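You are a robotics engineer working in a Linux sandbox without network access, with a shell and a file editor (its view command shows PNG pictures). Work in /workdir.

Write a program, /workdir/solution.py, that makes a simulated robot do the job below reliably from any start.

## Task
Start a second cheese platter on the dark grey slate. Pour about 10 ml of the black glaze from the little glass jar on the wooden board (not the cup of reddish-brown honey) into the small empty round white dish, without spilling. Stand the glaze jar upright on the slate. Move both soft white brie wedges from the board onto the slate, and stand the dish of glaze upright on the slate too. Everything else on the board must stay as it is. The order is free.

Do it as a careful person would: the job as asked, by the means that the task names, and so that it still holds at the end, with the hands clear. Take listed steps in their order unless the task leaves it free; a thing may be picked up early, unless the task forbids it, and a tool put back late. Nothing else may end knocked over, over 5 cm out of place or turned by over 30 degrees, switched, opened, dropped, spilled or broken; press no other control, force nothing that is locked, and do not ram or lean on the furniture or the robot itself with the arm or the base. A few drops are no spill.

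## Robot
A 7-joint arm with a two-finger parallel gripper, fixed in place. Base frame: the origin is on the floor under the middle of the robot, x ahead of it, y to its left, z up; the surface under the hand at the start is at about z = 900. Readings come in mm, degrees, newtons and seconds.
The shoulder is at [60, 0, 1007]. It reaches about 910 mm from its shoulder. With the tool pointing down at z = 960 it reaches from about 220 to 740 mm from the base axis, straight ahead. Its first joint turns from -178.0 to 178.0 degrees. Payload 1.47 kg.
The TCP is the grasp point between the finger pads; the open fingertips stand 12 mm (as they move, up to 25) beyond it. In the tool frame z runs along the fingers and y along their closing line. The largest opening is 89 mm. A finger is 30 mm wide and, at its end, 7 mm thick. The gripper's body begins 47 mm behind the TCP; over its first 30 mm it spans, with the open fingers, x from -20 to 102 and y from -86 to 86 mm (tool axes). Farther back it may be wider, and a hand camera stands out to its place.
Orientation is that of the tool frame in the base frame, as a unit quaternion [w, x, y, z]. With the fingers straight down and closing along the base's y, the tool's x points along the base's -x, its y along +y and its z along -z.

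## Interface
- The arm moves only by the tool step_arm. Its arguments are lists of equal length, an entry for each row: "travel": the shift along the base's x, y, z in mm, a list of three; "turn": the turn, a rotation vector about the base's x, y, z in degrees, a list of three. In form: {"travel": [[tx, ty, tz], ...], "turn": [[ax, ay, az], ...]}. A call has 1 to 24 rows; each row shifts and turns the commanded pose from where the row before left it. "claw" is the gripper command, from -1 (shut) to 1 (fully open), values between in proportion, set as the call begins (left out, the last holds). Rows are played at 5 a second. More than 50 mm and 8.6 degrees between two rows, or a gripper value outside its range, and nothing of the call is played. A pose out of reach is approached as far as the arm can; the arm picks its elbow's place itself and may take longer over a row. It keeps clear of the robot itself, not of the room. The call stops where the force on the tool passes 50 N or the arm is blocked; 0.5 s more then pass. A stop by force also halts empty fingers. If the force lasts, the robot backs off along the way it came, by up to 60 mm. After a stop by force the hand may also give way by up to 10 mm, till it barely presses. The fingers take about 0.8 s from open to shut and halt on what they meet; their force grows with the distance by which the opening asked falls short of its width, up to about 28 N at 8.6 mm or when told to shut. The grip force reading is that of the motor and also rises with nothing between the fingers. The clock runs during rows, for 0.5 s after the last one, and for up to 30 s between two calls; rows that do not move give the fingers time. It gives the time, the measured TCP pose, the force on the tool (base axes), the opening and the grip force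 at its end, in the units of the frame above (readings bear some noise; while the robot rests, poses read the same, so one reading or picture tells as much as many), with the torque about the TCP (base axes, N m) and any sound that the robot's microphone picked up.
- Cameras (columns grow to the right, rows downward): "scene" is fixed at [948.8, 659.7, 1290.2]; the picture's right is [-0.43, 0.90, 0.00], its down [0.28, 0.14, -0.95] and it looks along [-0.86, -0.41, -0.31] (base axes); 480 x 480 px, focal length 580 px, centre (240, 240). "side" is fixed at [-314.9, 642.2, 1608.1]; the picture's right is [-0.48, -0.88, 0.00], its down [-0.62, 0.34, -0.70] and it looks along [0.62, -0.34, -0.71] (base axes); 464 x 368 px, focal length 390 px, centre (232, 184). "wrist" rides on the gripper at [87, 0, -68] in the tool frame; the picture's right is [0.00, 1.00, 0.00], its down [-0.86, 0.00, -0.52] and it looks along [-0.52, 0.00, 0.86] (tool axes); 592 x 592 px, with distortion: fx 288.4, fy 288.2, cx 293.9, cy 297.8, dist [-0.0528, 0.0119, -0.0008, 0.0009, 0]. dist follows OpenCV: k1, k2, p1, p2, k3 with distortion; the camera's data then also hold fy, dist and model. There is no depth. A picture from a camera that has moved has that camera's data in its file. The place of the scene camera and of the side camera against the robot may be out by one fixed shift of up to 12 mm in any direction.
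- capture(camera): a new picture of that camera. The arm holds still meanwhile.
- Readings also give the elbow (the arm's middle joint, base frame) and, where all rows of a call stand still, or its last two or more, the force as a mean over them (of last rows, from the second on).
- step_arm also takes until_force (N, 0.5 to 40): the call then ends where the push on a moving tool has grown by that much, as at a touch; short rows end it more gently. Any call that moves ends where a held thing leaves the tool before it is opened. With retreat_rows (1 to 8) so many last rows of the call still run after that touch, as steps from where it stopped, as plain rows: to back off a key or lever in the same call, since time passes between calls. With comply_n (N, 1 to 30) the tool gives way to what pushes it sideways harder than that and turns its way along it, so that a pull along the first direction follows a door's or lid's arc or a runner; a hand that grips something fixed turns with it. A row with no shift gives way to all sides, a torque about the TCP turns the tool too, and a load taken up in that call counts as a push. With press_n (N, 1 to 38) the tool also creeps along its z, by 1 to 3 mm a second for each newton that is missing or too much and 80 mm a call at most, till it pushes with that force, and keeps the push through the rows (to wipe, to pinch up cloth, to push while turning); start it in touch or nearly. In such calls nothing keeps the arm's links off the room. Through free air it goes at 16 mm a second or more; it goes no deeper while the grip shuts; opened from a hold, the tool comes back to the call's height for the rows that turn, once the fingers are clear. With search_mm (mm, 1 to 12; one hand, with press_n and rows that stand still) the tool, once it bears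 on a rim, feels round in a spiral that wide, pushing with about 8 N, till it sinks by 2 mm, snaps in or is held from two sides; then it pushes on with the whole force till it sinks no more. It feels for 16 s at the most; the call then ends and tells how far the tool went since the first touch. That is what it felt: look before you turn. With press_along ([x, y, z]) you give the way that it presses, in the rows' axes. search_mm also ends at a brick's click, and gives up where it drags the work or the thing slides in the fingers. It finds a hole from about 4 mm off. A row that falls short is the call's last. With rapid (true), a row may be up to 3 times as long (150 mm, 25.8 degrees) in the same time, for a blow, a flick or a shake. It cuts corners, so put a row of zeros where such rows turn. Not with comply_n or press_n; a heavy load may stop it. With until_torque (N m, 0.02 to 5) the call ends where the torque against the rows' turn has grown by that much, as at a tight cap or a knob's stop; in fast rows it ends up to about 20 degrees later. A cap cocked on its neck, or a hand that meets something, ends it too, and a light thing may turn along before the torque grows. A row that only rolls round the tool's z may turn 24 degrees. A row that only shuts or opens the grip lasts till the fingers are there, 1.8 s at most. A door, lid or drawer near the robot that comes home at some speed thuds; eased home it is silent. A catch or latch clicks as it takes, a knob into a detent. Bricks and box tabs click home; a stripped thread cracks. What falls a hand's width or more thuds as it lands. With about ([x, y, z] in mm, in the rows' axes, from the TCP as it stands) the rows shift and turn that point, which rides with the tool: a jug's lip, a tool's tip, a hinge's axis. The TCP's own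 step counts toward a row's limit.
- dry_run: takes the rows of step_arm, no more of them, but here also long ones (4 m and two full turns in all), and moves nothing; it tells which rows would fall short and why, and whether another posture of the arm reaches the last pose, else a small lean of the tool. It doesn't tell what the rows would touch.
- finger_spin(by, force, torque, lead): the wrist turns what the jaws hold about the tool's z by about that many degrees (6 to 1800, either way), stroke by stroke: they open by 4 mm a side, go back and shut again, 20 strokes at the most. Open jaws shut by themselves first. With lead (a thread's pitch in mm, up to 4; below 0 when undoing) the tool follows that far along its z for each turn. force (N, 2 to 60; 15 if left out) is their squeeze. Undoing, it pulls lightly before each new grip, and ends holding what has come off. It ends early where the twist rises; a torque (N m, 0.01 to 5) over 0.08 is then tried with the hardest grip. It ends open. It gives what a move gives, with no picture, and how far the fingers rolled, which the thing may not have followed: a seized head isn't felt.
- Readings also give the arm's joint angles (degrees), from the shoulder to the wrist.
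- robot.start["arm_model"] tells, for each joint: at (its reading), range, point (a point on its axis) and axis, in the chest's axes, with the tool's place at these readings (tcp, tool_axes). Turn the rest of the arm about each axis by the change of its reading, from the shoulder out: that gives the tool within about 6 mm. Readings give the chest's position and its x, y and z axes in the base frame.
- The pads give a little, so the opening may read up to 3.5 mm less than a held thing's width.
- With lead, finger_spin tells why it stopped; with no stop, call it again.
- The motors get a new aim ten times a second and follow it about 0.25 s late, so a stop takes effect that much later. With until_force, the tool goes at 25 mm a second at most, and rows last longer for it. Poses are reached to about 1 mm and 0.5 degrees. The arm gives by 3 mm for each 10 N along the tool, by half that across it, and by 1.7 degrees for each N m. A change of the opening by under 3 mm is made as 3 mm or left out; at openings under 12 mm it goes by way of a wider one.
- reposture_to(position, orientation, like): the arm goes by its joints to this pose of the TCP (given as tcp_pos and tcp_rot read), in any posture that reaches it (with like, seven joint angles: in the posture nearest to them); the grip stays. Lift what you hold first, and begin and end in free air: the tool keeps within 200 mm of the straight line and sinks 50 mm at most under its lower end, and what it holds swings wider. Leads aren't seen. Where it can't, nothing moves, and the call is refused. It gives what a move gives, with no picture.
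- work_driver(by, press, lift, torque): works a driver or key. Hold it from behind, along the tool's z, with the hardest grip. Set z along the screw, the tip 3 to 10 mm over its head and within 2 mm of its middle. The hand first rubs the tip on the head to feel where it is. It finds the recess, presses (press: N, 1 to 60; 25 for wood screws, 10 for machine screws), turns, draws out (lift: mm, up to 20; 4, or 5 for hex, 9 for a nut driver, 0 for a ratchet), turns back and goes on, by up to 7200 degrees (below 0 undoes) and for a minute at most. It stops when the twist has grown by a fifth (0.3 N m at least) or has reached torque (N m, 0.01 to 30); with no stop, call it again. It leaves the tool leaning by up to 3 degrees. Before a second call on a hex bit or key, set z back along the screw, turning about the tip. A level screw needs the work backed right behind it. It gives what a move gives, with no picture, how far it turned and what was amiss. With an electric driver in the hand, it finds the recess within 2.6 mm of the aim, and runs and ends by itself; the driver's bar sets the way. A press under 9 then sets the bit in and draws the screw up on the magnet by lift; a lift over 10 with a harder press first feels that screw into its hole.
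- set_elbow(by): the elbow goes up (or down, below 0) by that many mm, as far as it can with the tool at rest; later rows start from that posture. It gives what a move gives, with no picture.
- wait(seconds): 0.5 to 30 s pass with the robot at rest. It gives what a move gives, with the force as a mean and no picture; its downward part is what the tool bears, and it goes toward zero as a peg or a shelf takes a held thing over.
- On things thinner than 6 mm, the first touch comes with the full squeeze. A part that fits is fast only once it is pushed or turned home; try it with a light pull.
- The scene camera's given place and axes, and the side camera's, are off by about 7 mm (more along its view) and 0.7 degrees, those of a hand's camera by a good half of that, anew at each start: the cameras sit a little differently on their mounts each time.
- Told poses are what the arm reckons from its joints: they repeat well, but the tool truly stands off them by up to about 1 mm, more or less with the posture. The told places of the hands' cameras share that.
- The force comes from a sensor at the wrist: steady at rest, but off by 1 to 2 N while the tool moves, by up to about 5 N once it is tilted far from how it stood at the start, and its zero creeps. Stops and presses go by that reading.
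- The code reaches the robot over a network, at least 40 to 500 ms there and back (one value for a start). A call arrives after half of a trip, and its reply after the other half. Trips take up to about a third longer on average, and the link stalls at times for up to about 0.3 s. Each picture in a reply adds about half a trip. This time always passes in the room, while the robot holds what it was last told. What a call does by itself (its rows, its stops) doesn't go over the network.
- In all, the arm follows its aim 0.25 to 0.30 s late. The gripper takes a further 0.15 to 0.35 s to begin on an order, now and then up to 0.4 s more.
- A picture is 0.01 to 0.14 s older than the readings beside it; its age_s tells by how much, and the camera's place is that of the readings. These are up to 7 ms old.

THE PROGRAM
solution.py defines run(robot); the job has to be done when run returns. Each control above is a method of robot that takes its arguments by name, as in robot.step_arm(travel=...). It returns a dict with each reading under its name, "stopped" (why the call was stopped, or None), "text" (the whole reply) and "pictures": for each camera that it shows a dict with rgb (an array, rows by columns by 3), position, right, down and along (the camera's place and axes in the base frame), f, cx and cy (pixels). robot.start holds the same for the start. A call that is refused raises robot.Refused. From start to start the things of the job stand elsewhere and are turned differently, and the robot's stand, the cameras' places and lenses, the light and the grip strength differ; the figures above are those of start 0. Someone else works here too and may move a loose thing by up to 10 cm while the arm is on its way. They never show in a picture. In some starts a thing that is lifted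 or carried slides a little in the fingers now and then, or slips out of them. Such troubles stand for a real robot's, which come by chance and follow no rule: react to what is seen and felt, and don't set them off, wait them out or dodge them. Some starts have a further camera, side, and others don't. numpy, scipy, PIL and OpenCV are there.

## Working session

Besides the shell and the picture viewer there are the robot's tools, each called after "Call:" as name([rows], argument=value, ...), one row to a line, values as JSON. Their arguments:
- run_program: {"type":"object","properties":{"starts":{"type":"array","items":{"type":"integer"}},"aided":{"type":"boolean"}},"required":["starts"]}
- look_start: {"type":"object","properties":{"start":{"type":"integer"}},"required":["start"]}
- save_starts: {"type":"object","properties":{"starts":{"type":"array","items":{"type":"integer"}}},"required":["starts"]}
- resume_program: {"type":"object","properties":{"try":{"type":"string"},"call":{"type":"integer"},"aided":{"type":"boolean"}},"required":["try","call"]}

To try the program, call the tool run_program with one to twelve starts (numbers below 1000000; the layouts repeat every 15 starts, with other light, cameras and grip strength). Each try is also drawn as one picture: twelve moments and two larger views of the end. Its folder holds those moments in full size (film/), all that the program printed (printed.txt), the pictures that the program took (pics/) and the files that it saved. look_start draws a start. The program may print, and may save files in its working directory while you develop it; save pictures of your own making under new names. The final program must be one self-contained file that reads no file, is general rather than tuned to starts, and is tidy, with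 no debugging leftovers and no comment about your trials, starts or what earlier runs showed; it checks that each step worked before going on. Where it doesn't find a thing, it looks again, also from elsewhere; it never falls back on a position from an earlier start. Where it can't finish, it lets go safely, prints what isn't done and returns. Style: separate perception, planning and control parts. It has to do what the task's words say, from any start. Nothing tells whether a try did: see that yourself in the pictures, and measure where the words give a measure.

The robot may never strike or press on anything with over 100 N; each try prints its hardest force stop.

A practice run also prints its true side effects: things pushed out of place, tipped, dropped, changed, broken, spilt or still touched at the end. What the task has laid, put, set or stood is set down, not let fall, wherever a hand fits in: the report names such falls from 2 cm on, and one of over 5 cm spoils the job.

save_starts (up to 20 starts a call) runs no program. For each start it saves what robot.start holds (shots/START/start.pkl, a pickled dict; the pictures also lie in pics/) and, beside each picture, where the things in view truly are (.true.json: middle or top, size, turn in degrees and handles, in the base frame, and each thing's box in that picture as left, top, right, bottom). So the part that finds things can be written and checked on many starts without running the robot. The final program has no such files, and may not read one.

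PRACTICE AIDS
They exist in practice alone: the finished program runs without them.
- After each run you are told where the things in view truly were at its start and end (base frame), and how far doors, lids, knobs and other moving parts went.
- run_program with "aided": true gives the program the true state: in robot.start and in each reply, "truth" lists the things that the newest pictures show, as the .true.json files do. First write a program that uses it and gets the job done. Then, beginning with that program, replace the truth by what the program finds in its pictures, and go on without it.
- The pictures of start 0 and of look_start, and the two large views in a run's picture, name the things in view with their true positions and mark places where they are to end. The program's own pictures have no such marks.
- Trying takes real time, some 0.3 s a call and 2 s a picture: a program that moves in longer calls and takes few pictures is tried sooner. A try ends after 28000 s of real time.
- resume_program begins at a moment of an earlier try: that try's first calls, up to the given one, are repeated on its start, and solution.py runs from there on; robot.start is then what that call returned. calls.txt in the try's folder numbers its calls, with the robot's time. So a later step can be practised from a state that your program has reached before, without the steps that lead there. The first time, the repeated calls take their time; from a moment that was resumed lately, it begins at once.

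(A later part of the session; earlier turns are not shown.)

```bash
cd /workdir; mkdir -p tmp; python3 -c "
import cv2,numpy as np
for c in ['scene','wrist','side']:
    ims=[]
    for i in range(15):
        im=cv2.imread(f'shots/{i}/pics/000_{c}.png')
        im=cv2.resize(im,(400,int(400*im.shape[0]/im.shape[1])),interpolation=cv2.INTER_AREA)
        cv2.putText(im,str(i),(5,25),0,0.9,(0,0,255),2)
        ims.append(im)
    cv2.imwrite(f'tmp/all_{c}.png',np.vstack([np.hstack(ims[r*5:r*5+5]) for r in range(3)]))
"
```

```text
(no output)
```

View /workdir/tmp/all_scene.png

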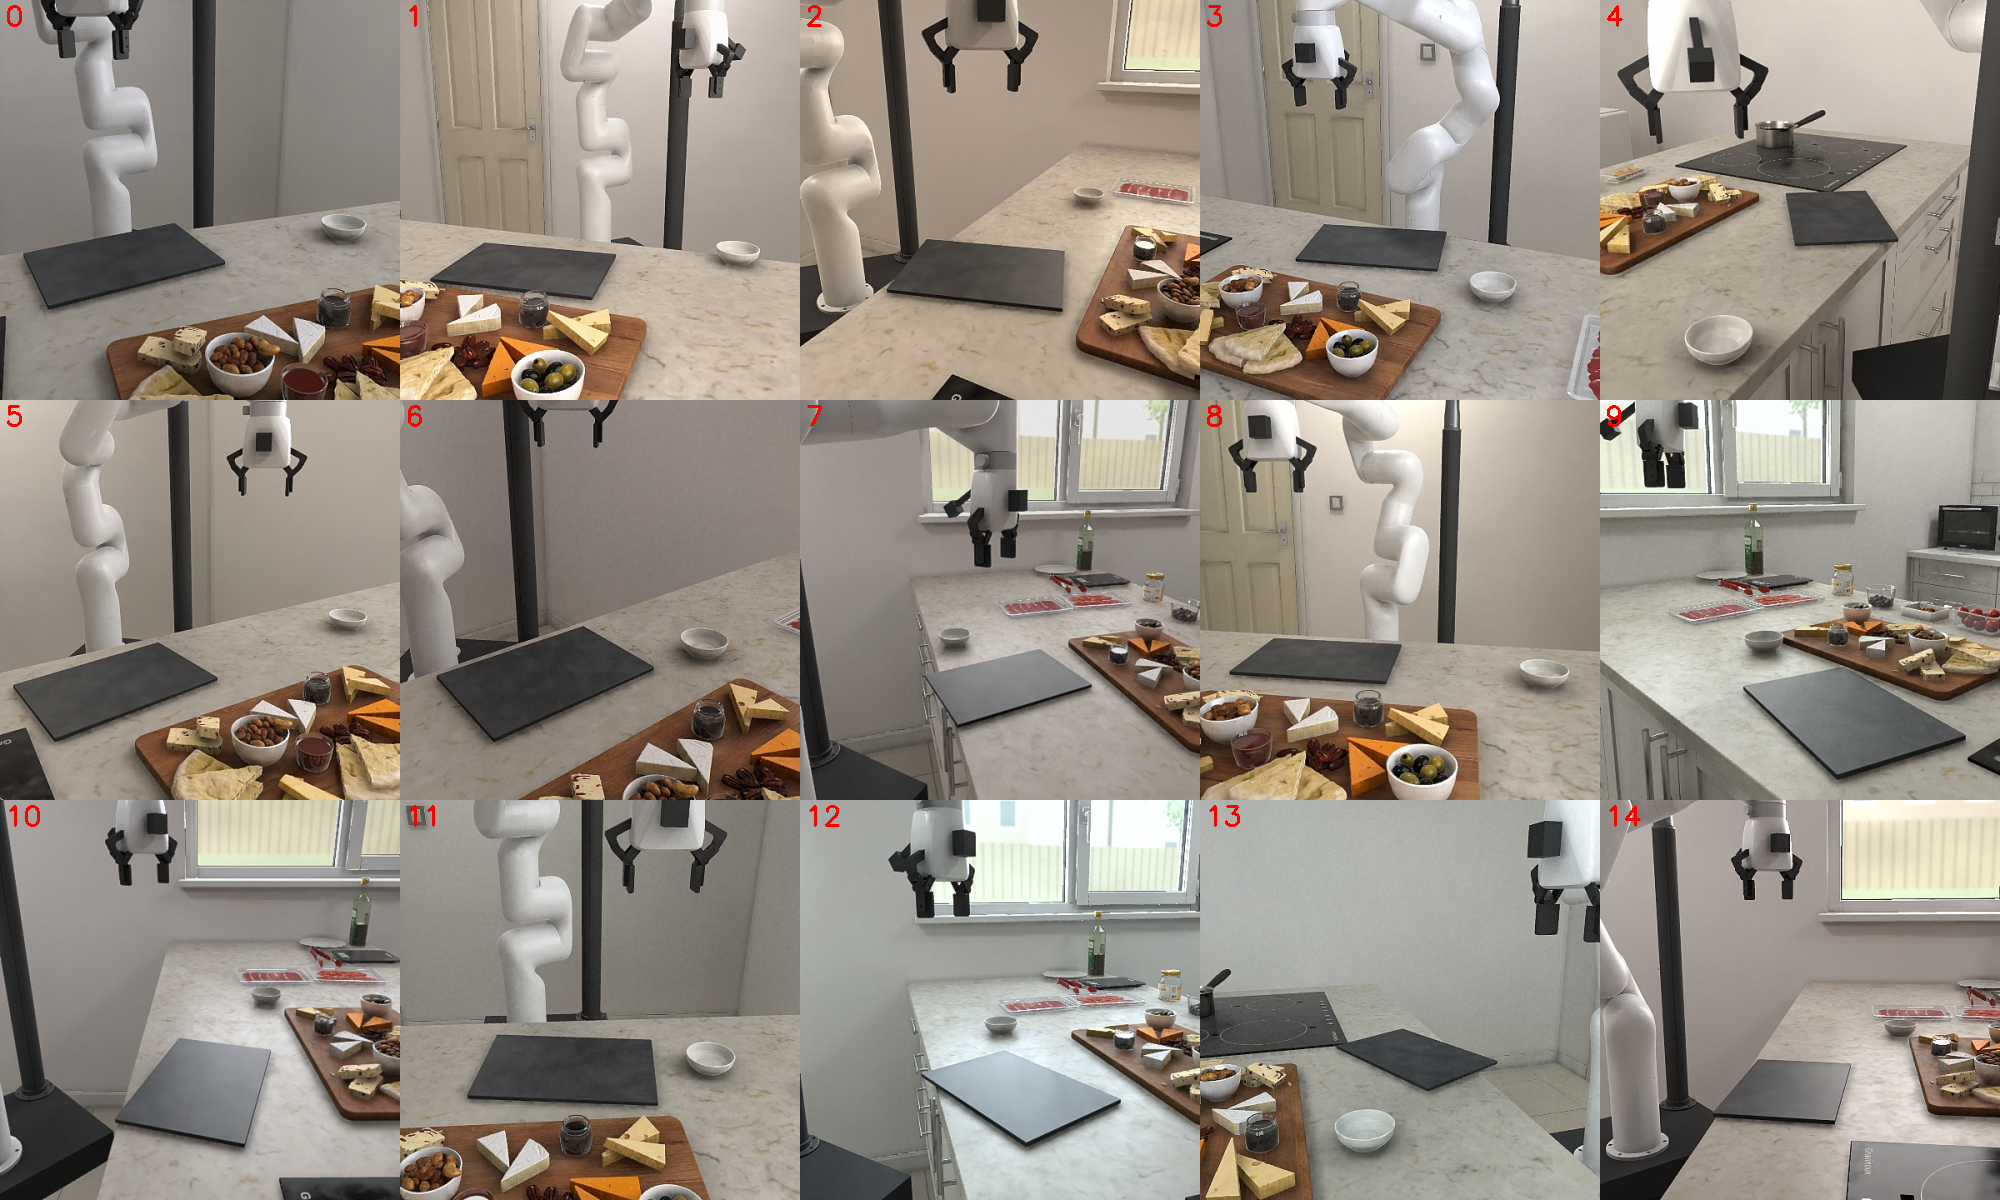

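View /workdir/tmp/all_wrist.png

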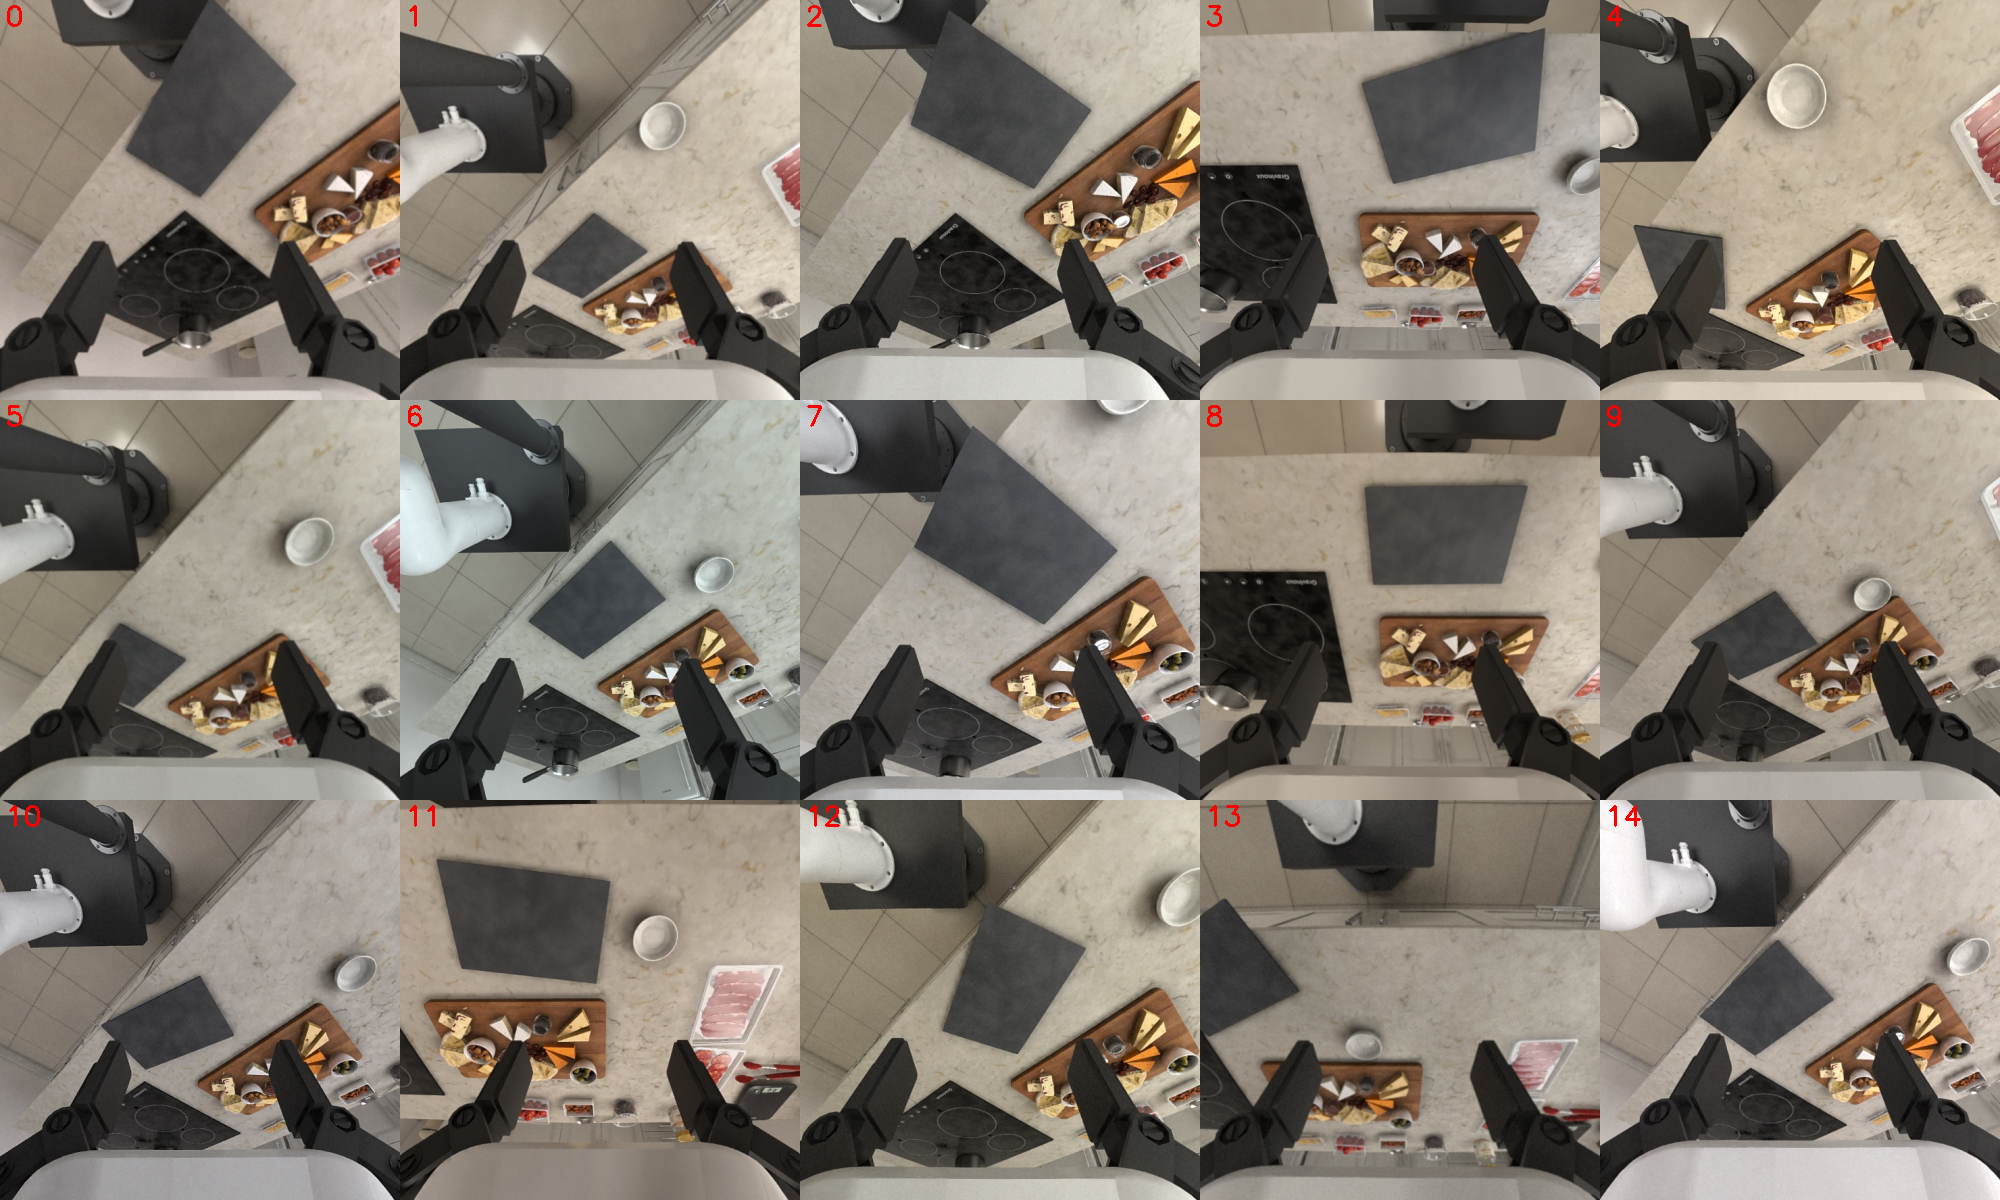

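View /workdir/tmp/all_side.png

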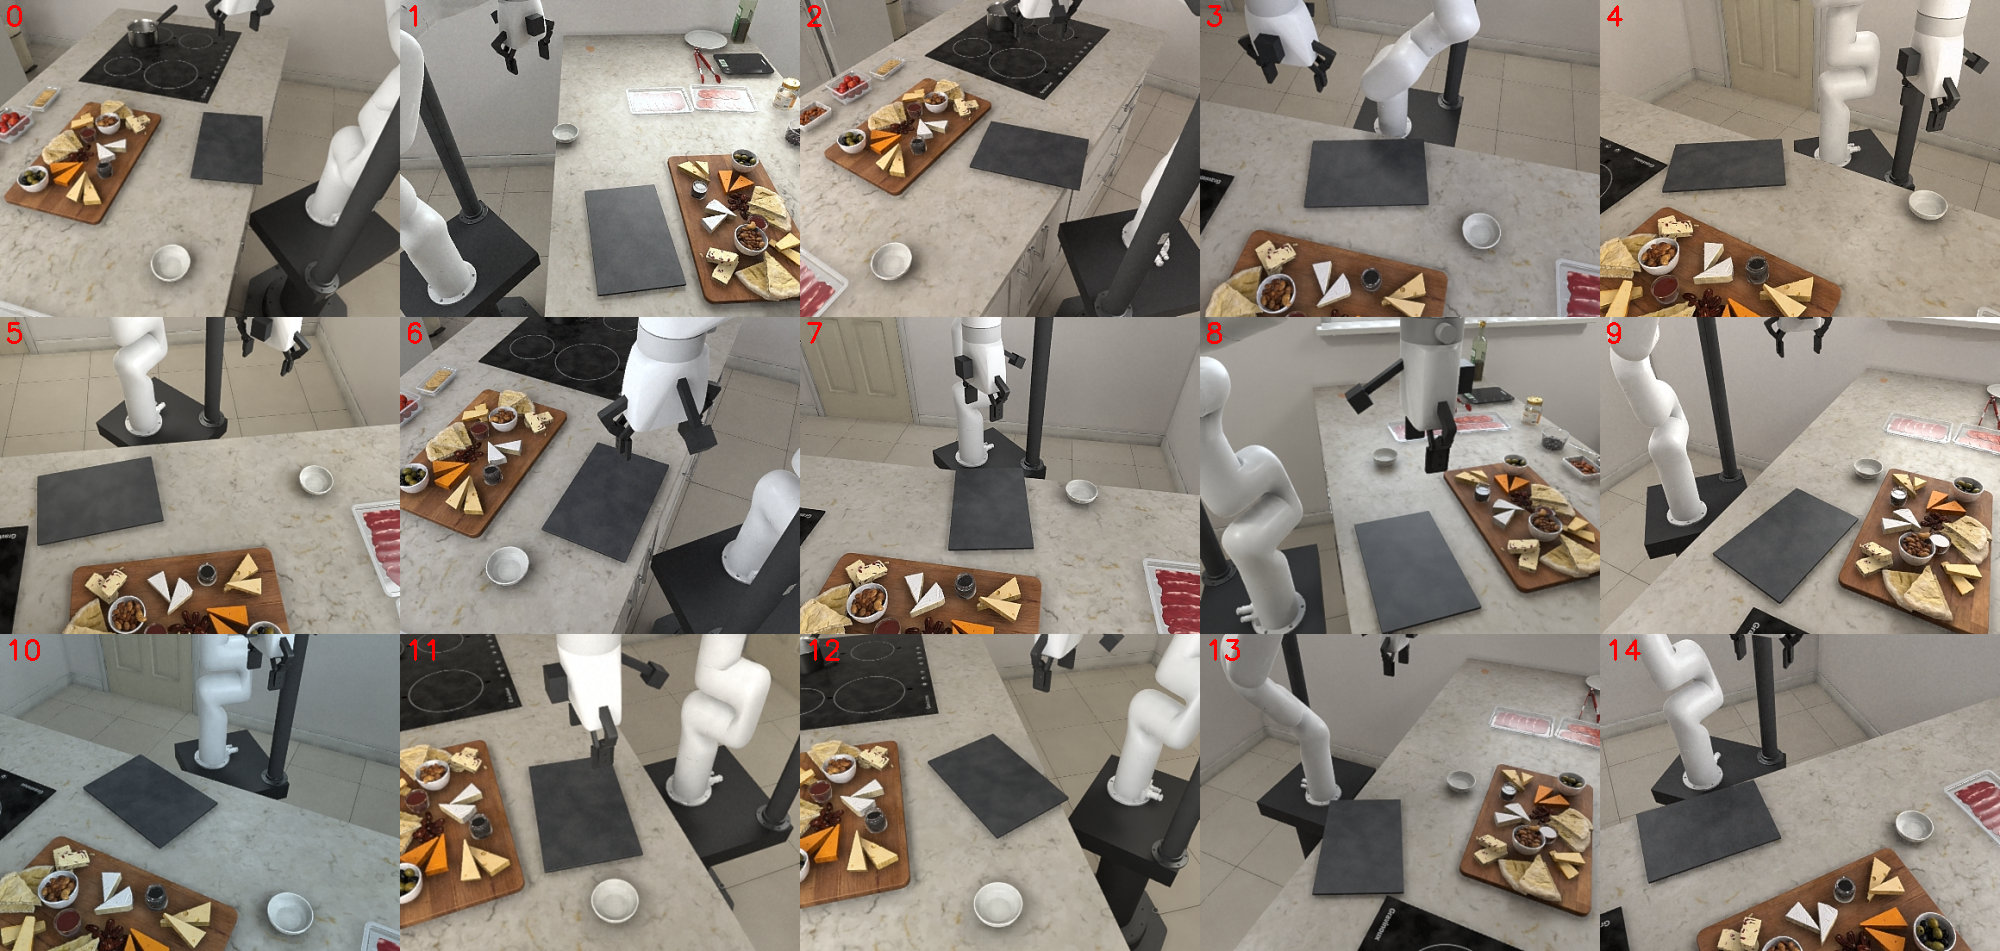

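```bash
cd /workdir; mkdir -p dev; cat > dev/base.py <<'EOF'
import time
import numpy as np
import cv2
from scipy.spatial.transform import Rotation as Rot

def unit(v):
    v=np.asarray(v,float); return v/np.linalg.norm(v)
def quat_to_R(q): return Rot.from_quat([q[1],q[2],q[3],q[0]]).as_matrix()
def R_to_quat(R):
    x,y,z,w=Rot.from_matrix(R).as_quat(); return [float(w),float(x),float(y),float(z)]
def rotv(v): return Rot.from_rotvec(np.radians(v)).as_matrix()
def tool_R(heading,lean=0.0,roll=0.0):
    """camera side (tool x) toward heading; fingers lean toward heading by lean"""
    h=np.radians(heading)
    x=np.array([np.cos(h),np.sin(h),0]); z=np.array([0,0,-1.]); y=np.cross(z,x)
    R=np.column_stack([x,y,z])
    return rotv(x*roll)@rotv(y*lean)@R
class Kin:
    def __init__(s,start):
        m=start['arm_model']
        C=np.array(start['chest axes']).T; c=np.array(start['chest position'])
        s.q0=np.array(m['at']); s.rng=np.array(m['range'])
        s.pt=np.array(m['point'])@C.T+c; s.ax=np.array([unit(C@a) for a in m['axis']])
        s.p0=C@np.array(m['tcp'])+c; s.R0=Rot.from_matrix(C@np.array(m['tool_axes']).T).as_matrix()
    def fk(s,q):
        R=np.eye(3); t=np.zeros(3); A=[];P=[]
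        for i in range(7):
            A.append(R@s.ax[i]); P.append(R@s.pt[i]+t)
            Ri=rotv(s.ax[i]*(q[i]-s.q0[i]))
            t=t+R@(s.pt[i]-Ri@s.pt[i]); R=R@Ri
        return R@s.p0+t,R@s.R0,np.array(A),np.array(P)
    def ik(s,p,R,q=None):
        if q is None:
            az=np.degrees(np.arctan2(p[1],p[0]-60)); q=[az,20,0,90,0,60,0]
        q=np.array(q,float)
        for it in range(100):
            pc,Rc,A,P=s.fk(q)
            e=np.r_[p-pc,200*Rot.from_matrix(R@Rc.T).as_rotvec()]
            if np.linalg.norm(e)<0.05: return q
            J=np.vstack([np.cross(A,pc-P).T,200*A.T])
            dq=np.degrees(J.T@np.linalg.solve(J@J.T+100*np.eye(6),e))
            q=np.clip(q+dq*min(1,15/np.abs(dq).max()),s.rng[:,0],s.rng[:,1])
        return None
class Arm:
    def __init__(s,robot):
        s.r=robot; s.kin=Kin(robot.start) if 'arm_model' in robot.start else None; s.take(robot.start)
    def take(s,o):
        s.o=o
        if 'tcp_pos' in o: s.p=np.array(o['tcp_pos'],float); s.R=quat_to_R(o['tcp_rot'])
        return o
    def move(s,p,R=None,step=40,turn=7,**kw):
        R=s.R if R is None else R
        d=np.asarray(p,float)-s.p; w=np.degrees(Rot.from_matrix(R@s.R.T).as_rotvec())
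        n=max(1,int(np.ceil(max(np.linalg.norm(d)/step,np.linalg.norm(w)/turn))))
        left=n
        while left>0:
            k=min(24,left); left-=k
            o=s.take(s.r.step_arm(travel=[(d/n).tolist()]*k,turn=[(w/n).tolist()]*k,**kw))
            if o['stopped']: break
        return o
    def claw(s,w,rows=1):
        return s.take(s.r.step_arm(travel=[[0,0,0]]*rows,turn=[[0,0,0]]*rows,claw=float(np.clip(2*w/89-1,-1,1))))
    def rep(s,p,R):
        q=s.kin.ik(np.array(p,float),R)
        return s.take(s.r.reposture_to(position=[float(v) for v in p],orientation=R_to_quat(R),like=[float(v) for v in q]))
def things(o,name): return [t for t in (o['truth']['things'] if isinstance(o['truth'],dict) else o['truth']) if t['name']==name]
def brief(tag,o):
    print(tag,{k:v for k,v in o.items() if k in('t','tcp_pos','tcp_rot','ft_force','wrist_torque','gripper_width','grasp_force','stopped','joint angles')},list(o.get('pictures',{})))
EOF
cat > dev/p1.py <<'EOF'
def run(robot):
    a=Arm(robot); s=robot.start
    print(s['truth'])
    jar=np.array(things(s,'small glaze jar')[0]['centre']); dish=np.array(things(s,'dip dish')[0]['centre'])
    w=np.mean([t['centre'] for t in things(s,'brie wedge')],0)
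    h=np.degrees(np.arctan2(w[1],w[0]-60)); u=np.array([np.cos(np.radians(h)),np.sin(np.radians(h)),0])
    t0=time.time()
    o=a.rep(np.array([60,0,1200])+u*450,tool_R(h,30)); print(o['text'],list(o)); print(time.time()-t0)
    o=a.take(robot.capture(camera='wrist')); print(o['text'],list(o)); print(time.time()-t0)
    for tgt,hh in [(w,150),(w,70),(jar,70)]:
        o=a.move(tgt+[0,0,hh]-u*40,tool_R(h,30)); print(o['text'],list(o['pictures'])); print(time.time()-t0)
        o=a.take(robot.capture(camera='wrist'));print(time.time()-t0)
    print(o['truth'])
    o=a.move(a.p+[0,0,80])
    h=np.degrees(np.arctan2(dish[1],dish[0]-60)); u=np.array([np.cos(np.radians(h)),np.sin(np.radians(h)),0])
    o=a.move(dish+[0,0,150]-u*40,tool_R(h,30)); brief('d',o)
    o=a.move(dish+[0,0,70]-u*40,tool_R(h,30)); brief('d',o)
    o=a.take(robot.capture(camera='wrist'))
    o=a.move(dish+[0,0,45]-u*10,tool_R(h,-20)); brief('d',o)
    o=a.take(robot.capture(camera='wrist'))
    for c in ['scene','side']: robot.capture(camera=c)
    print(robot.wait(seconds=2)['text'])
    print(robot.dry_run(travel=[[500,500,0]],turn=[[0,0,0]]))
EOF
cat dev/base.py dev/p1.py > solution.py
```

```text
(no output)
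```

Call:
run_program(starts=[3], aided=true)

```text
start 3: the program ran to its end; ended at 17 s after 18 calls; force stops 0; side effects: none; picture: runs/002_start3/film.png
truly, at the start (base frame, mm): small glaze jar middle [621.0, 97.0, 935.0], turned -90.0 degrees; dip dish middle [458.0, 305.0, 915.0], turned -179.0 degrees; slate top [351.0, 8.0, 909.0], turned -75.0 degrees; brie wedge middle [632.0, -6.0, 926.0]; brie wedge middle [656.0, 36.0, 926.0]; slate middle [351.0, 8.0, 904.0], turned -75.0 degrees; cranberry cheese block middle [621.0, -103.0, 933.0], turned -92.0 degrees; cranberry cheese block middle [624.0, -132.0, 922.0], turned -90.0 degrees; almond middle [673.0, -85.0, 951.0], turned 114.0 degrees; cashew middle [680.0, -67.0, 959.0], turned 1.0 degrees; almond middle [671.0, -58.0, 951.0], turned -137.0 degrees; almond middle [675.0, -65.0, 950.0], turned -152.0 degrees; almond middle [686.0, -76.0, 957.0], turned -3.0 degrees; peanut middle [686.0, -85.0, 956.0], turned 11.0 degrees; almond middle [687.0, -51.0, 959.0], turned 5.0 degrees; peanut middle [685.0, -96.0, 952.0], turned -78.0 degrees
truly, at the end (base frame, mm): small glaze jar middle [621.0, 97.0, 935.0], turned -90.0 degrees; dip dish middle [458.0, 305.0, 915.0], turned -179.0 degrees; slate top [351.0, 8.0, 909.0], turned -75.0 degrees; brie wedge middle [632.0, -6.0, 926.0]; brie wedge middle [656.0, 36.0, 926.0]; emmental wedge middle [622.0, 168.0, 924.0], turned -90.0 degrees; emmental wedge middle [658.0, 171.0, 935.0], turned -89.0 degrees; cured ham slice middle [522.0, 553.0, 904.0], its own corners [[546.0, 505.0, 904.0], [541.0, 597.0, 904.0], [500.0, 600.0, 904.0], [498.0, 500.0, 904.0]], 100% lying open; cured ham slice middle [550.0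, 559.0, 905.0], its own corners [[576.0, 511.0, 904.0], [566.0, 613.0, 904.0], [526.0, 605.0, 906.0], [528.0, 512.0, 905.0]], 100% lying open; cured ham slice middle [578.0, 553.0, 905.0], its own corners [[601.0, 501.0, 904.0], [603.0, 605.0, 904.0], [558.0, 598.0, 906.0], [557.0, 509.0, 906.0]], 100% lying open; ham tray middle [592.0, 555.0, 908.0], turned 1.0 degrees; cured ham slice middle [606.0, 551.0, 905.0], its own corners [[630.0, 502.0, 904.0], [628.0, 601.0, 904.0], [582.0, 595.0, 906.0], [585.0, 504.0, 906.0]], 100% lying open; cheddar wedge middle [715.0, 127.0, 924.0], turned -90.0 degrees; slate middle [351.0, 8.0, 904.0], turned -75.0 degrees; green olive middle [759.0, 203.0, 948.0], turned 170.0 degrees; cured ham slice middle [634.0, 558.0, 905.0], its own corners [[654.0, 510.0, 904.0], [654.0, 609.0, 904.0], [607.0, 610.0, 906.0], [615.0, 510.0, 906.0]], 100% lying open
0], [653.0, 61.0, 925.0], [622.0, 36.0, 926.0], [688.0, 8.0, 921.0]], 'top_z': 935.0}, {'name': 'emmental wedge', 'centre': [622.0, 168.0, 924.0], 'size': [81.0, 79.0, 17.0], 'yaw': -90.0, 'tilt': 0, 'foot_top_z': [916.0, 933.0]}, {'name': 'emmental wedge', 'centre': [658.0, 171.0, 935.0], 'size': [83.0, 35.0, 14.0], 'yaw': -89.0, 'tilt': 19, 'foot_top_z': [914.0, 956.0]}, {'name': 'cured ham slice', 'centre': [522.0, 553.0, 904.0], 'corners': [[546.0, 505.0, 904.0], [536.0, 606.0, 904.0], [503.0, 604.0, 904.0], [498.0, 500.0, 904.0]], 'top_z': 904.0, 'own_corners': [[546.0, 505.0, 904.0], [541.0, 597.0, 904.0], [500.0, 600.0, 904.0], [498.0, 500.0, 904.0]], 'lies_open': 1.0}, {'name': 'cured ham slice', 'centre': [550.0, 559.0, 905.0], 'corners': [[576.0, 511.0, 904.0], [566.0, 613.0, 904.0], [528.0, 609.0, 906.0], [530.0, 509.0, 905.0]], 'top_z': 906.0, 'own_corners': [[576.0, 511.0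, 904.0], [566.0, 613.0, 904.0], [526.0, 605.0, 906.0], [528.0, 512.0, 905.0]], 'lies_open': 1.0}, {'name': 'cured ham slice', 'centre': [578.0, 553.0, 905.0], 'corners': [[601.0, 501.0, 904.0], [603.0, 605.0, 904.0], [564.0, 607.0, 906.0], [566.0, 498.0, 905.0]], 'top_z': 907.0, 'own_corners': [[601.0, 501.0, 904.0], [603.0, 605.0, 904.0], [558.0, 598.0, 906.0], [557.0, 509.0, 906.0]], 'lies_open': 1.0}, {'name': 'ham tray', 'centre': [592.0, 555.0, 908.0], 'size': [231.0, 166.0, 16.0], 'yaw': 1.0, 'tilt': 0, 'foot_top_z': [900.0, 916.0]}, {'name': 'cured ham slice', 'centre': [606.0, 551.0, 905.0], 'corners': [[628.0, 601.0, 904.0], [583.0, 597.0, 906.0], [588.0, 499.0, 905.0], [627.0, 496.0, 904.0]], 'top_z': 907.0, 'own_corners': [[630.0, 502.0, 904.0], [628.0, 601.0, 904.0], [582.0, 595.0, 906.0], [585.0, 504.0, 906.0]], 'lies_open': 1.0}, {'name': 'cheddar wedge', 'centre': [715.0, 127.0, 924.0], 'size': [81.0, 44.0, 16.0], 'yaw': -90.0, 'tilt': 0, 'foot_top_z': [916.0, 932.0]}, {'name': 'slate', 'centre': [351.0, 8.0, 904.0], 'size': [300.0, 200.0, 9.0], 'yaw': -75.0, 'tilt': 0, 'foot_top_z': [900.0, 909.0]}, {'name': 'green olive', 'centre': [759.0, 203.0, 948.0], 'size': [20.0, 17.0, 17.0], 'yaw': 170.0, 'tilt': 12, 'foot_top_z': [938.0, 959.0]}, {'name': 'cured ham slice', 'centre': [634.0, 558.0, 905.0], 'corners': [[652.0, 505.0, 904.0], [654.0, 609.0, 904.0], [607.0, 610.0, 906.0], [618.0, 506.0, 906.0]], 'top_z': 906.0, 'own_corners': [[654.0, 510.0, 904.0], [654.0, 609.0, 904.0], [607.0, 610.0, 906.0], [615.0, 510.0, 906.0]], 'lies_open': 1.0}], 'pictures': {}}
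```

```bash
cd /workdir; ls runs/002_start3 runs/002_start3/*/; cat runs/002_start3/calls.txt | cut -c1-200; cut -c1-420 runs/002_start3/printed.txt
```

```text
runs/002_start3:
calls.txt
film
film.png
pics
printed.txt
solution.py

runs/002_start3/film/:
00_0s.png
01_0s.png
02_6s.png
03_6s.png
04_6s.png
05_12s.png
06_12s.png
07_14s.png
08_14s.png
09_14s.png
10_17s.png
11_17s.png

runs/002_start3/pics/:
000_scene.json
000_scene.png
000_side.json
000_side.png
000_wrist.json
000_wrist.png
002_wrist.json
002_wrist.png
004_wrist.json
004_wrist.png
007_wrist.json
007_wrist.png
009_wrist.json
009_wrist.png
014_wrist.json
014_wrist.png
016_wrist.json
016_wrist.png
017_scene.json
017_scene.png
018_side.json
018_side.png
1 3.3 s reposture_to
2 3.4 s capture
3 4.8 s step_arm
4 4.9 s capture
5 6.1 s step_arm
6 6.2 s capture
7 7.4 s step_arm
8 7.5 s capture
9 8.7 s step_arm
10 10.7 s step_arm
11 11.7 s step_arm
12 11.8 s capture
13 14.0 s step_arm
14 14.1 s capture
15 14.2 s capture
16 14.2 s capture
17 16.8 s wait
18 16.8 s dry_run
[{'name': 'small glaze jar', 'centre': [621.0, 97.0, 935.0], 'size': [43.0, 42.0, 39.0], 'yaw': -90.0, 'tilt': 0, 'foot_top_z': [916.0, 955.0]}, {'name': 'dip dish', 'centre': [458.0, 305.0, 915.0], 'size': [85.0, 83.0, 30.0], 'yaw': -179.0, 'tilt': 0, 'foot_top_z': [900.0, 930.0]}, {'name': 'slate', 'top': [351.0, 8.0, 909.0], 'size': [276.0, 180.0], 'yaw': -75.0}, {'name': 'brie wedge', 'centre': [632.0, -6.0, 926.
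t: 3.3
tcp_pos: [510.1, 11.1, 1199.5]
tcp_rot: [-0.004, 0.966, 0.013, 0.259]
ft_force: [1.0, -0.8, -0.9]
wrist_torque: [0.1, 0.05, 0.06]
gripper_width: 88.7
grasp_force: 0.1
joint angles: [1.4, -25.9, 0.0, 115.2, 0.1, 60.7, -0.2]
elbow: [-21.0, -1.9, 1294.0]
chest position: [-0.0, -0.1, 1007.0]
chest axes: [[1.0, 0.0, 0.0], [0.0, 1.0, 0.0], [0.0, 0.0, 1.0]] ['stopped', 'text', 't', 'tcp_pos', 'tcp_rot', 'ft_force', 'wrist_torque', 'gripper_width', 'grasp_force', 'joint angles', 'elbow', 'chest position', 'chest axes', 'truth', 'pictures']
1.619990587234497
taken ['stopped', 'text', 'taken', 'truth', 'pictures']
2.281428575515747
t: 4.8
tcp_pos: [604.0, 14.3, 1076.6]
tcp_rot: [-0.004, 0.966, 0.013, 0.259]
ft_force: [0.0, 0.0, -0.2]
wrist_torque: [-0.02, -0.02, -0.01]
gripper_width: 88.7
grasp_force: 0.1
joint angles: [1.3, -8.7, 0.1, 120.0, 0.2, 38.7, -0.2]
elbow: [68.1, 0.1, 1304.9]
joints allow a turn about the tool's z of: [180.0, -180.0]
chest position: [-0.0, -0.1, 1007.0]
chest axes: [[1.0, 0.0, 0.0001], [0.0, 1.0, 0.0], [-0.0001, 0.0, 1.0]] []
2.990577459335327
3.572638511657715
t: 6.1
tcp_pos: [604.2, 14.1, 996.4]
tcp_rot: [-0.004, 0.966, 0.013, 0.26]
ft_force: [0.5, -0.1, -0.3]
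wrist_torque: [0.0, 0.05, 0.01]
gripper_width: 88.7
grasp_force: 0.1
joint angles: [1.3, -4.5, 0.1, 129.3, 0.3, 25.1, -0.3]
elbow: [89.0, 1.0, 1303.1]
joints allow a turn about the tool's z of: [170.0, -180.0]
chest position: [-0.0, -0.1, 1007.0]
chest axes: [[1.0, 0.0, 0.0], [0.0, 1.0, 0.0], [0.0, 0.0, 1.0]] []
4.184123277664185
4.843529462814331
t: 7.4
tcp_pos: [580.4, 95.9, 1004.4]
tcp_rot: [-0.001, 0.966, 0.009, 0.257]
ft_force: [0.8, -0.3, -0.6]
wrist_torque: [0.04, 0.06, 0.03]
gripper_width: 88.7
grasp_force: 0.0
joint angles: [3.6, -7.7, 7.7, 130.6, -9.2, 28.0, 17.5]
elbow: [72.0, 8.0, 1303.9]
joints allow a turn about the tool's z of: [160.0, -200.0]
chest position: [-0.0, -0.1, 1007.0]
chest axes: [[1.0, 0.0, 0.0], [0.0, 1.0, 0.0], [0.0, 0.0, 1.0]] []
5.469974994659424
6.066776752471924
[{'name': 'small glaze jar', 'centre': [621.0, 97.0, 935.0], 'size': [43.0, 42.0, 39.0], 'yaw': -90.0, 'tilt': 0, 'foot_top_z': [916.0, 955.0]}, {'name': 'dip dish', 'centre': [458.0, 305.0, 915.0], 'size': [85.0, 83.0, 30.0], 'yaw': -179.0, 'tilt': 0, 'foot_top_z': [900.0, 930.0]}, {'name': 'slate', 'top': [351.0, 8.0, 909.0], 'size': [276.0, 180.0], 'yaw': -75.0}, {'name': 'brie wedge', 'centre': [632.0, -6.0, 926.
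d {'stopped': None, 't': 10.7, 'tcp_pos': [426.5, 280.2, 1064.9], 'tcp_rot': [-0.084, 0.915, 0.31, 0.246], 'ft_force': [-0.3, -0.5, -0.6], 'wrist_torque': [0.08, -0.08, 0.01], 'gripper_width': 88.7, 'grasp_force': 0.1, 'joint angles': [24.5, -25.2, 11.5, 136.3, 8.9, 38.6, -6.6]} []
d {'stopped': None, 't': 11.7, 'tcp_pos': [425.9, 281.2, 985.0], 'tcp_rot': [-0.084, 0.915, 0.31, 0.245], 'ft_force': [-0.9, 0.0, -0.8], 'wrist_torque': [0.03, -0.16, -0.05], 'gripper_width': 88.7, 'grasp_force': 0.0, 'joint angles': [25.2, -20.3, 12.7, 145.9, 10.0, 24.1, -7.2]} []
d {'stopped': None, 't': 14.0, 'tcp_pos': [450.3, 297.9, 960.5], 'tcp_rot': [0.055, 0.933, 0.316, -0.165], 'ft_force': [0.1, 0.2, 0.0], 'wrist_torque': [-0.02, 0.0, 0.01], 'gripper_width': 88.7, 'grasp_force': 0.1, 'joint angles': [24.5, 22.0, 15.9, 88.3, -4.9, 90.5, 3.7]} []
t: 16.8
tcp_pos: [450.2, 298.0, 960.1]
tcp_rot: [0.055, 0.933, 0.316, -0.165]
ft_force: [0.0, 0.0, 0.0]
mean force: [-0.07, -0.07, 0.13]
wrist_torque: [0.01, 0.0, -0.01]
gripper_width: 88.7
grasp_force: 0.1
joint angles: [24.5, 22.0, 15.9, 88.3, -4.9, 90.5, 3.7]
elbow: [197.1, 78.1, 1259.9]
chest position: [-0.0, -0.1, 1007.0]
chest axes: [[1.0, 0.0, 0.0], [0.0, 1.0, 0.0], [0.0, 0.0, 1.0]]
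{'stopped': None, 'text': 'would fall short: row 1 (row 1: the arm is stretched; short by 598.0 mm and 0.0 degrees; no clear posture reaches the last pose from here)', 'would fall short': 'row 1 (row 1: the arm is stretched; short by 598.0 mm and 0.0 degrees; no clear posture reaches the last pose from here)', 'truth': [{'name': 'small glaze jar', 'centre': [621.0, 97.0, 935.0], 'size': [43.0, 42.0, 39.0], 'yaw': -90
```

```bash
cd /workdir; cat > dev/mont.py <<'EOF'
import sys,cv2,numpy as np
def mont(ims,out,cols=3,w=None,labels=None):
    ims=[cv2.imread(i) if isinstance(i,str) else i.copy() for i in ims]
    w=w or ims[0].shape[1]
    ims=[cv2.resize(i,(w,int(round(w*i.shape[0]/i.shape[1]))),interpolation=cv2.INTER_AREA if i.shape[1]>w else cv2.INTER_CUBIC) for i in ims]
    h=max(i.shape[0] for i in ims)
    ims=[cv2.copyMakeBorder(i,0,h-i.shape[0],0,0,0) for i in ims]
    if labels:
        for i,l in zip(ims,labels): cv2.putText(i,str(l),(4,16),0,0.5,(0,0,255),1,cv2.LINE_AA)
    while len(ims)%cols: ims.append(np.zeros_like(ims[0]))
    cv2.imwrite(out,np.vstack([np.hstack(ims[r:r+cols]) for r in range(0,len(ims),cols)]))
if __name__=='__main__':
    out,cols,w=sys.argv[1],int(sys.argv[2]),int(sys.argv[3]); fs=sys.argv[4:]
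    mont(fs,out,cols,w,[f.split('/')[-1][:-4] for f in fs])
EOF
python3 dev/mont.py tmp/m.png 3 592 runs/002_start3/pics/0{02,04,07,09,14,16}_wrist.png
```

```text
(no output)
```

View /workdir/tmp/m.png

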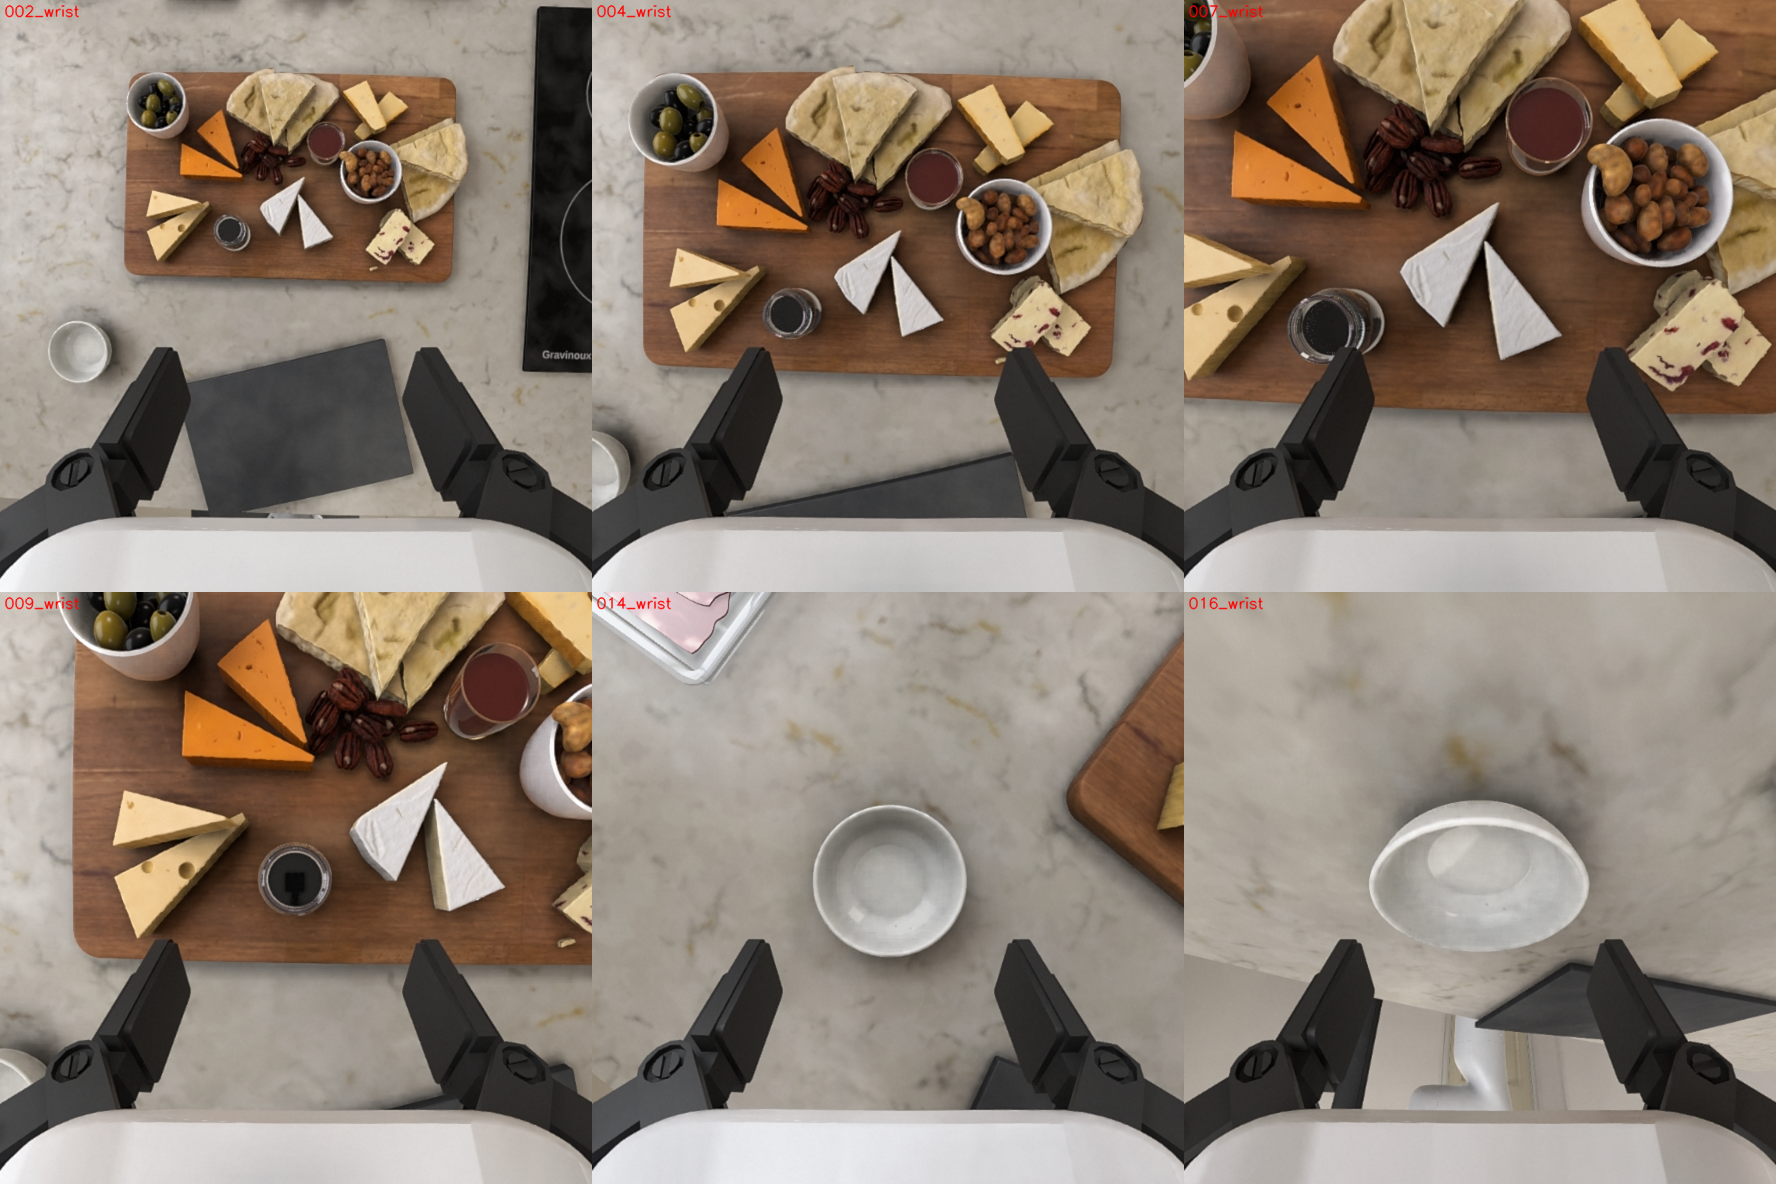

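```bash
cd /workdir; python3 -c "
import cv2,sys
sys.path.insert(0,'dev')
from mont import mont
r='runs/002_start3/pics/'
L=lambda f:cv2.imread(f)
mont([L(r+'009_wrist.png')[238:338,245:345],L(r+'007_wrist.png')[270:380,95:205],L('shots/0/pics/000_scene.png')[335:405,365:435],L('shots/11/pics/000_scene.png')[365:435,175:245],L(r+'017_scene.png')[100:400,180:480],L(r+'018_side.png')[0:300,164:464],L('shots/8/pics/000_side.png')[0:200,150:350],L('shots/11/pics/000_side.png')[0:180,150:330]],'tmp/m.png',4,450)
"; cat runs/002_start3/pics/009_wrist.json
```

```text
{"position": [622.1, 97.9, 1105.8], "right": [0.0198, -0.9998, 0.0029], "down": [-0.9995, -0.0197, 0.0228], "along": [-0.0227, -0.0033, -0.9997], "f": 288.4, "cx": 293.9, "cy": 297.8, "fy": 288.2, "dist": [-0.0528, 0.0119, -0.0008, 0.0009, 0], "model": "radial", "age_s": 0.044}
```

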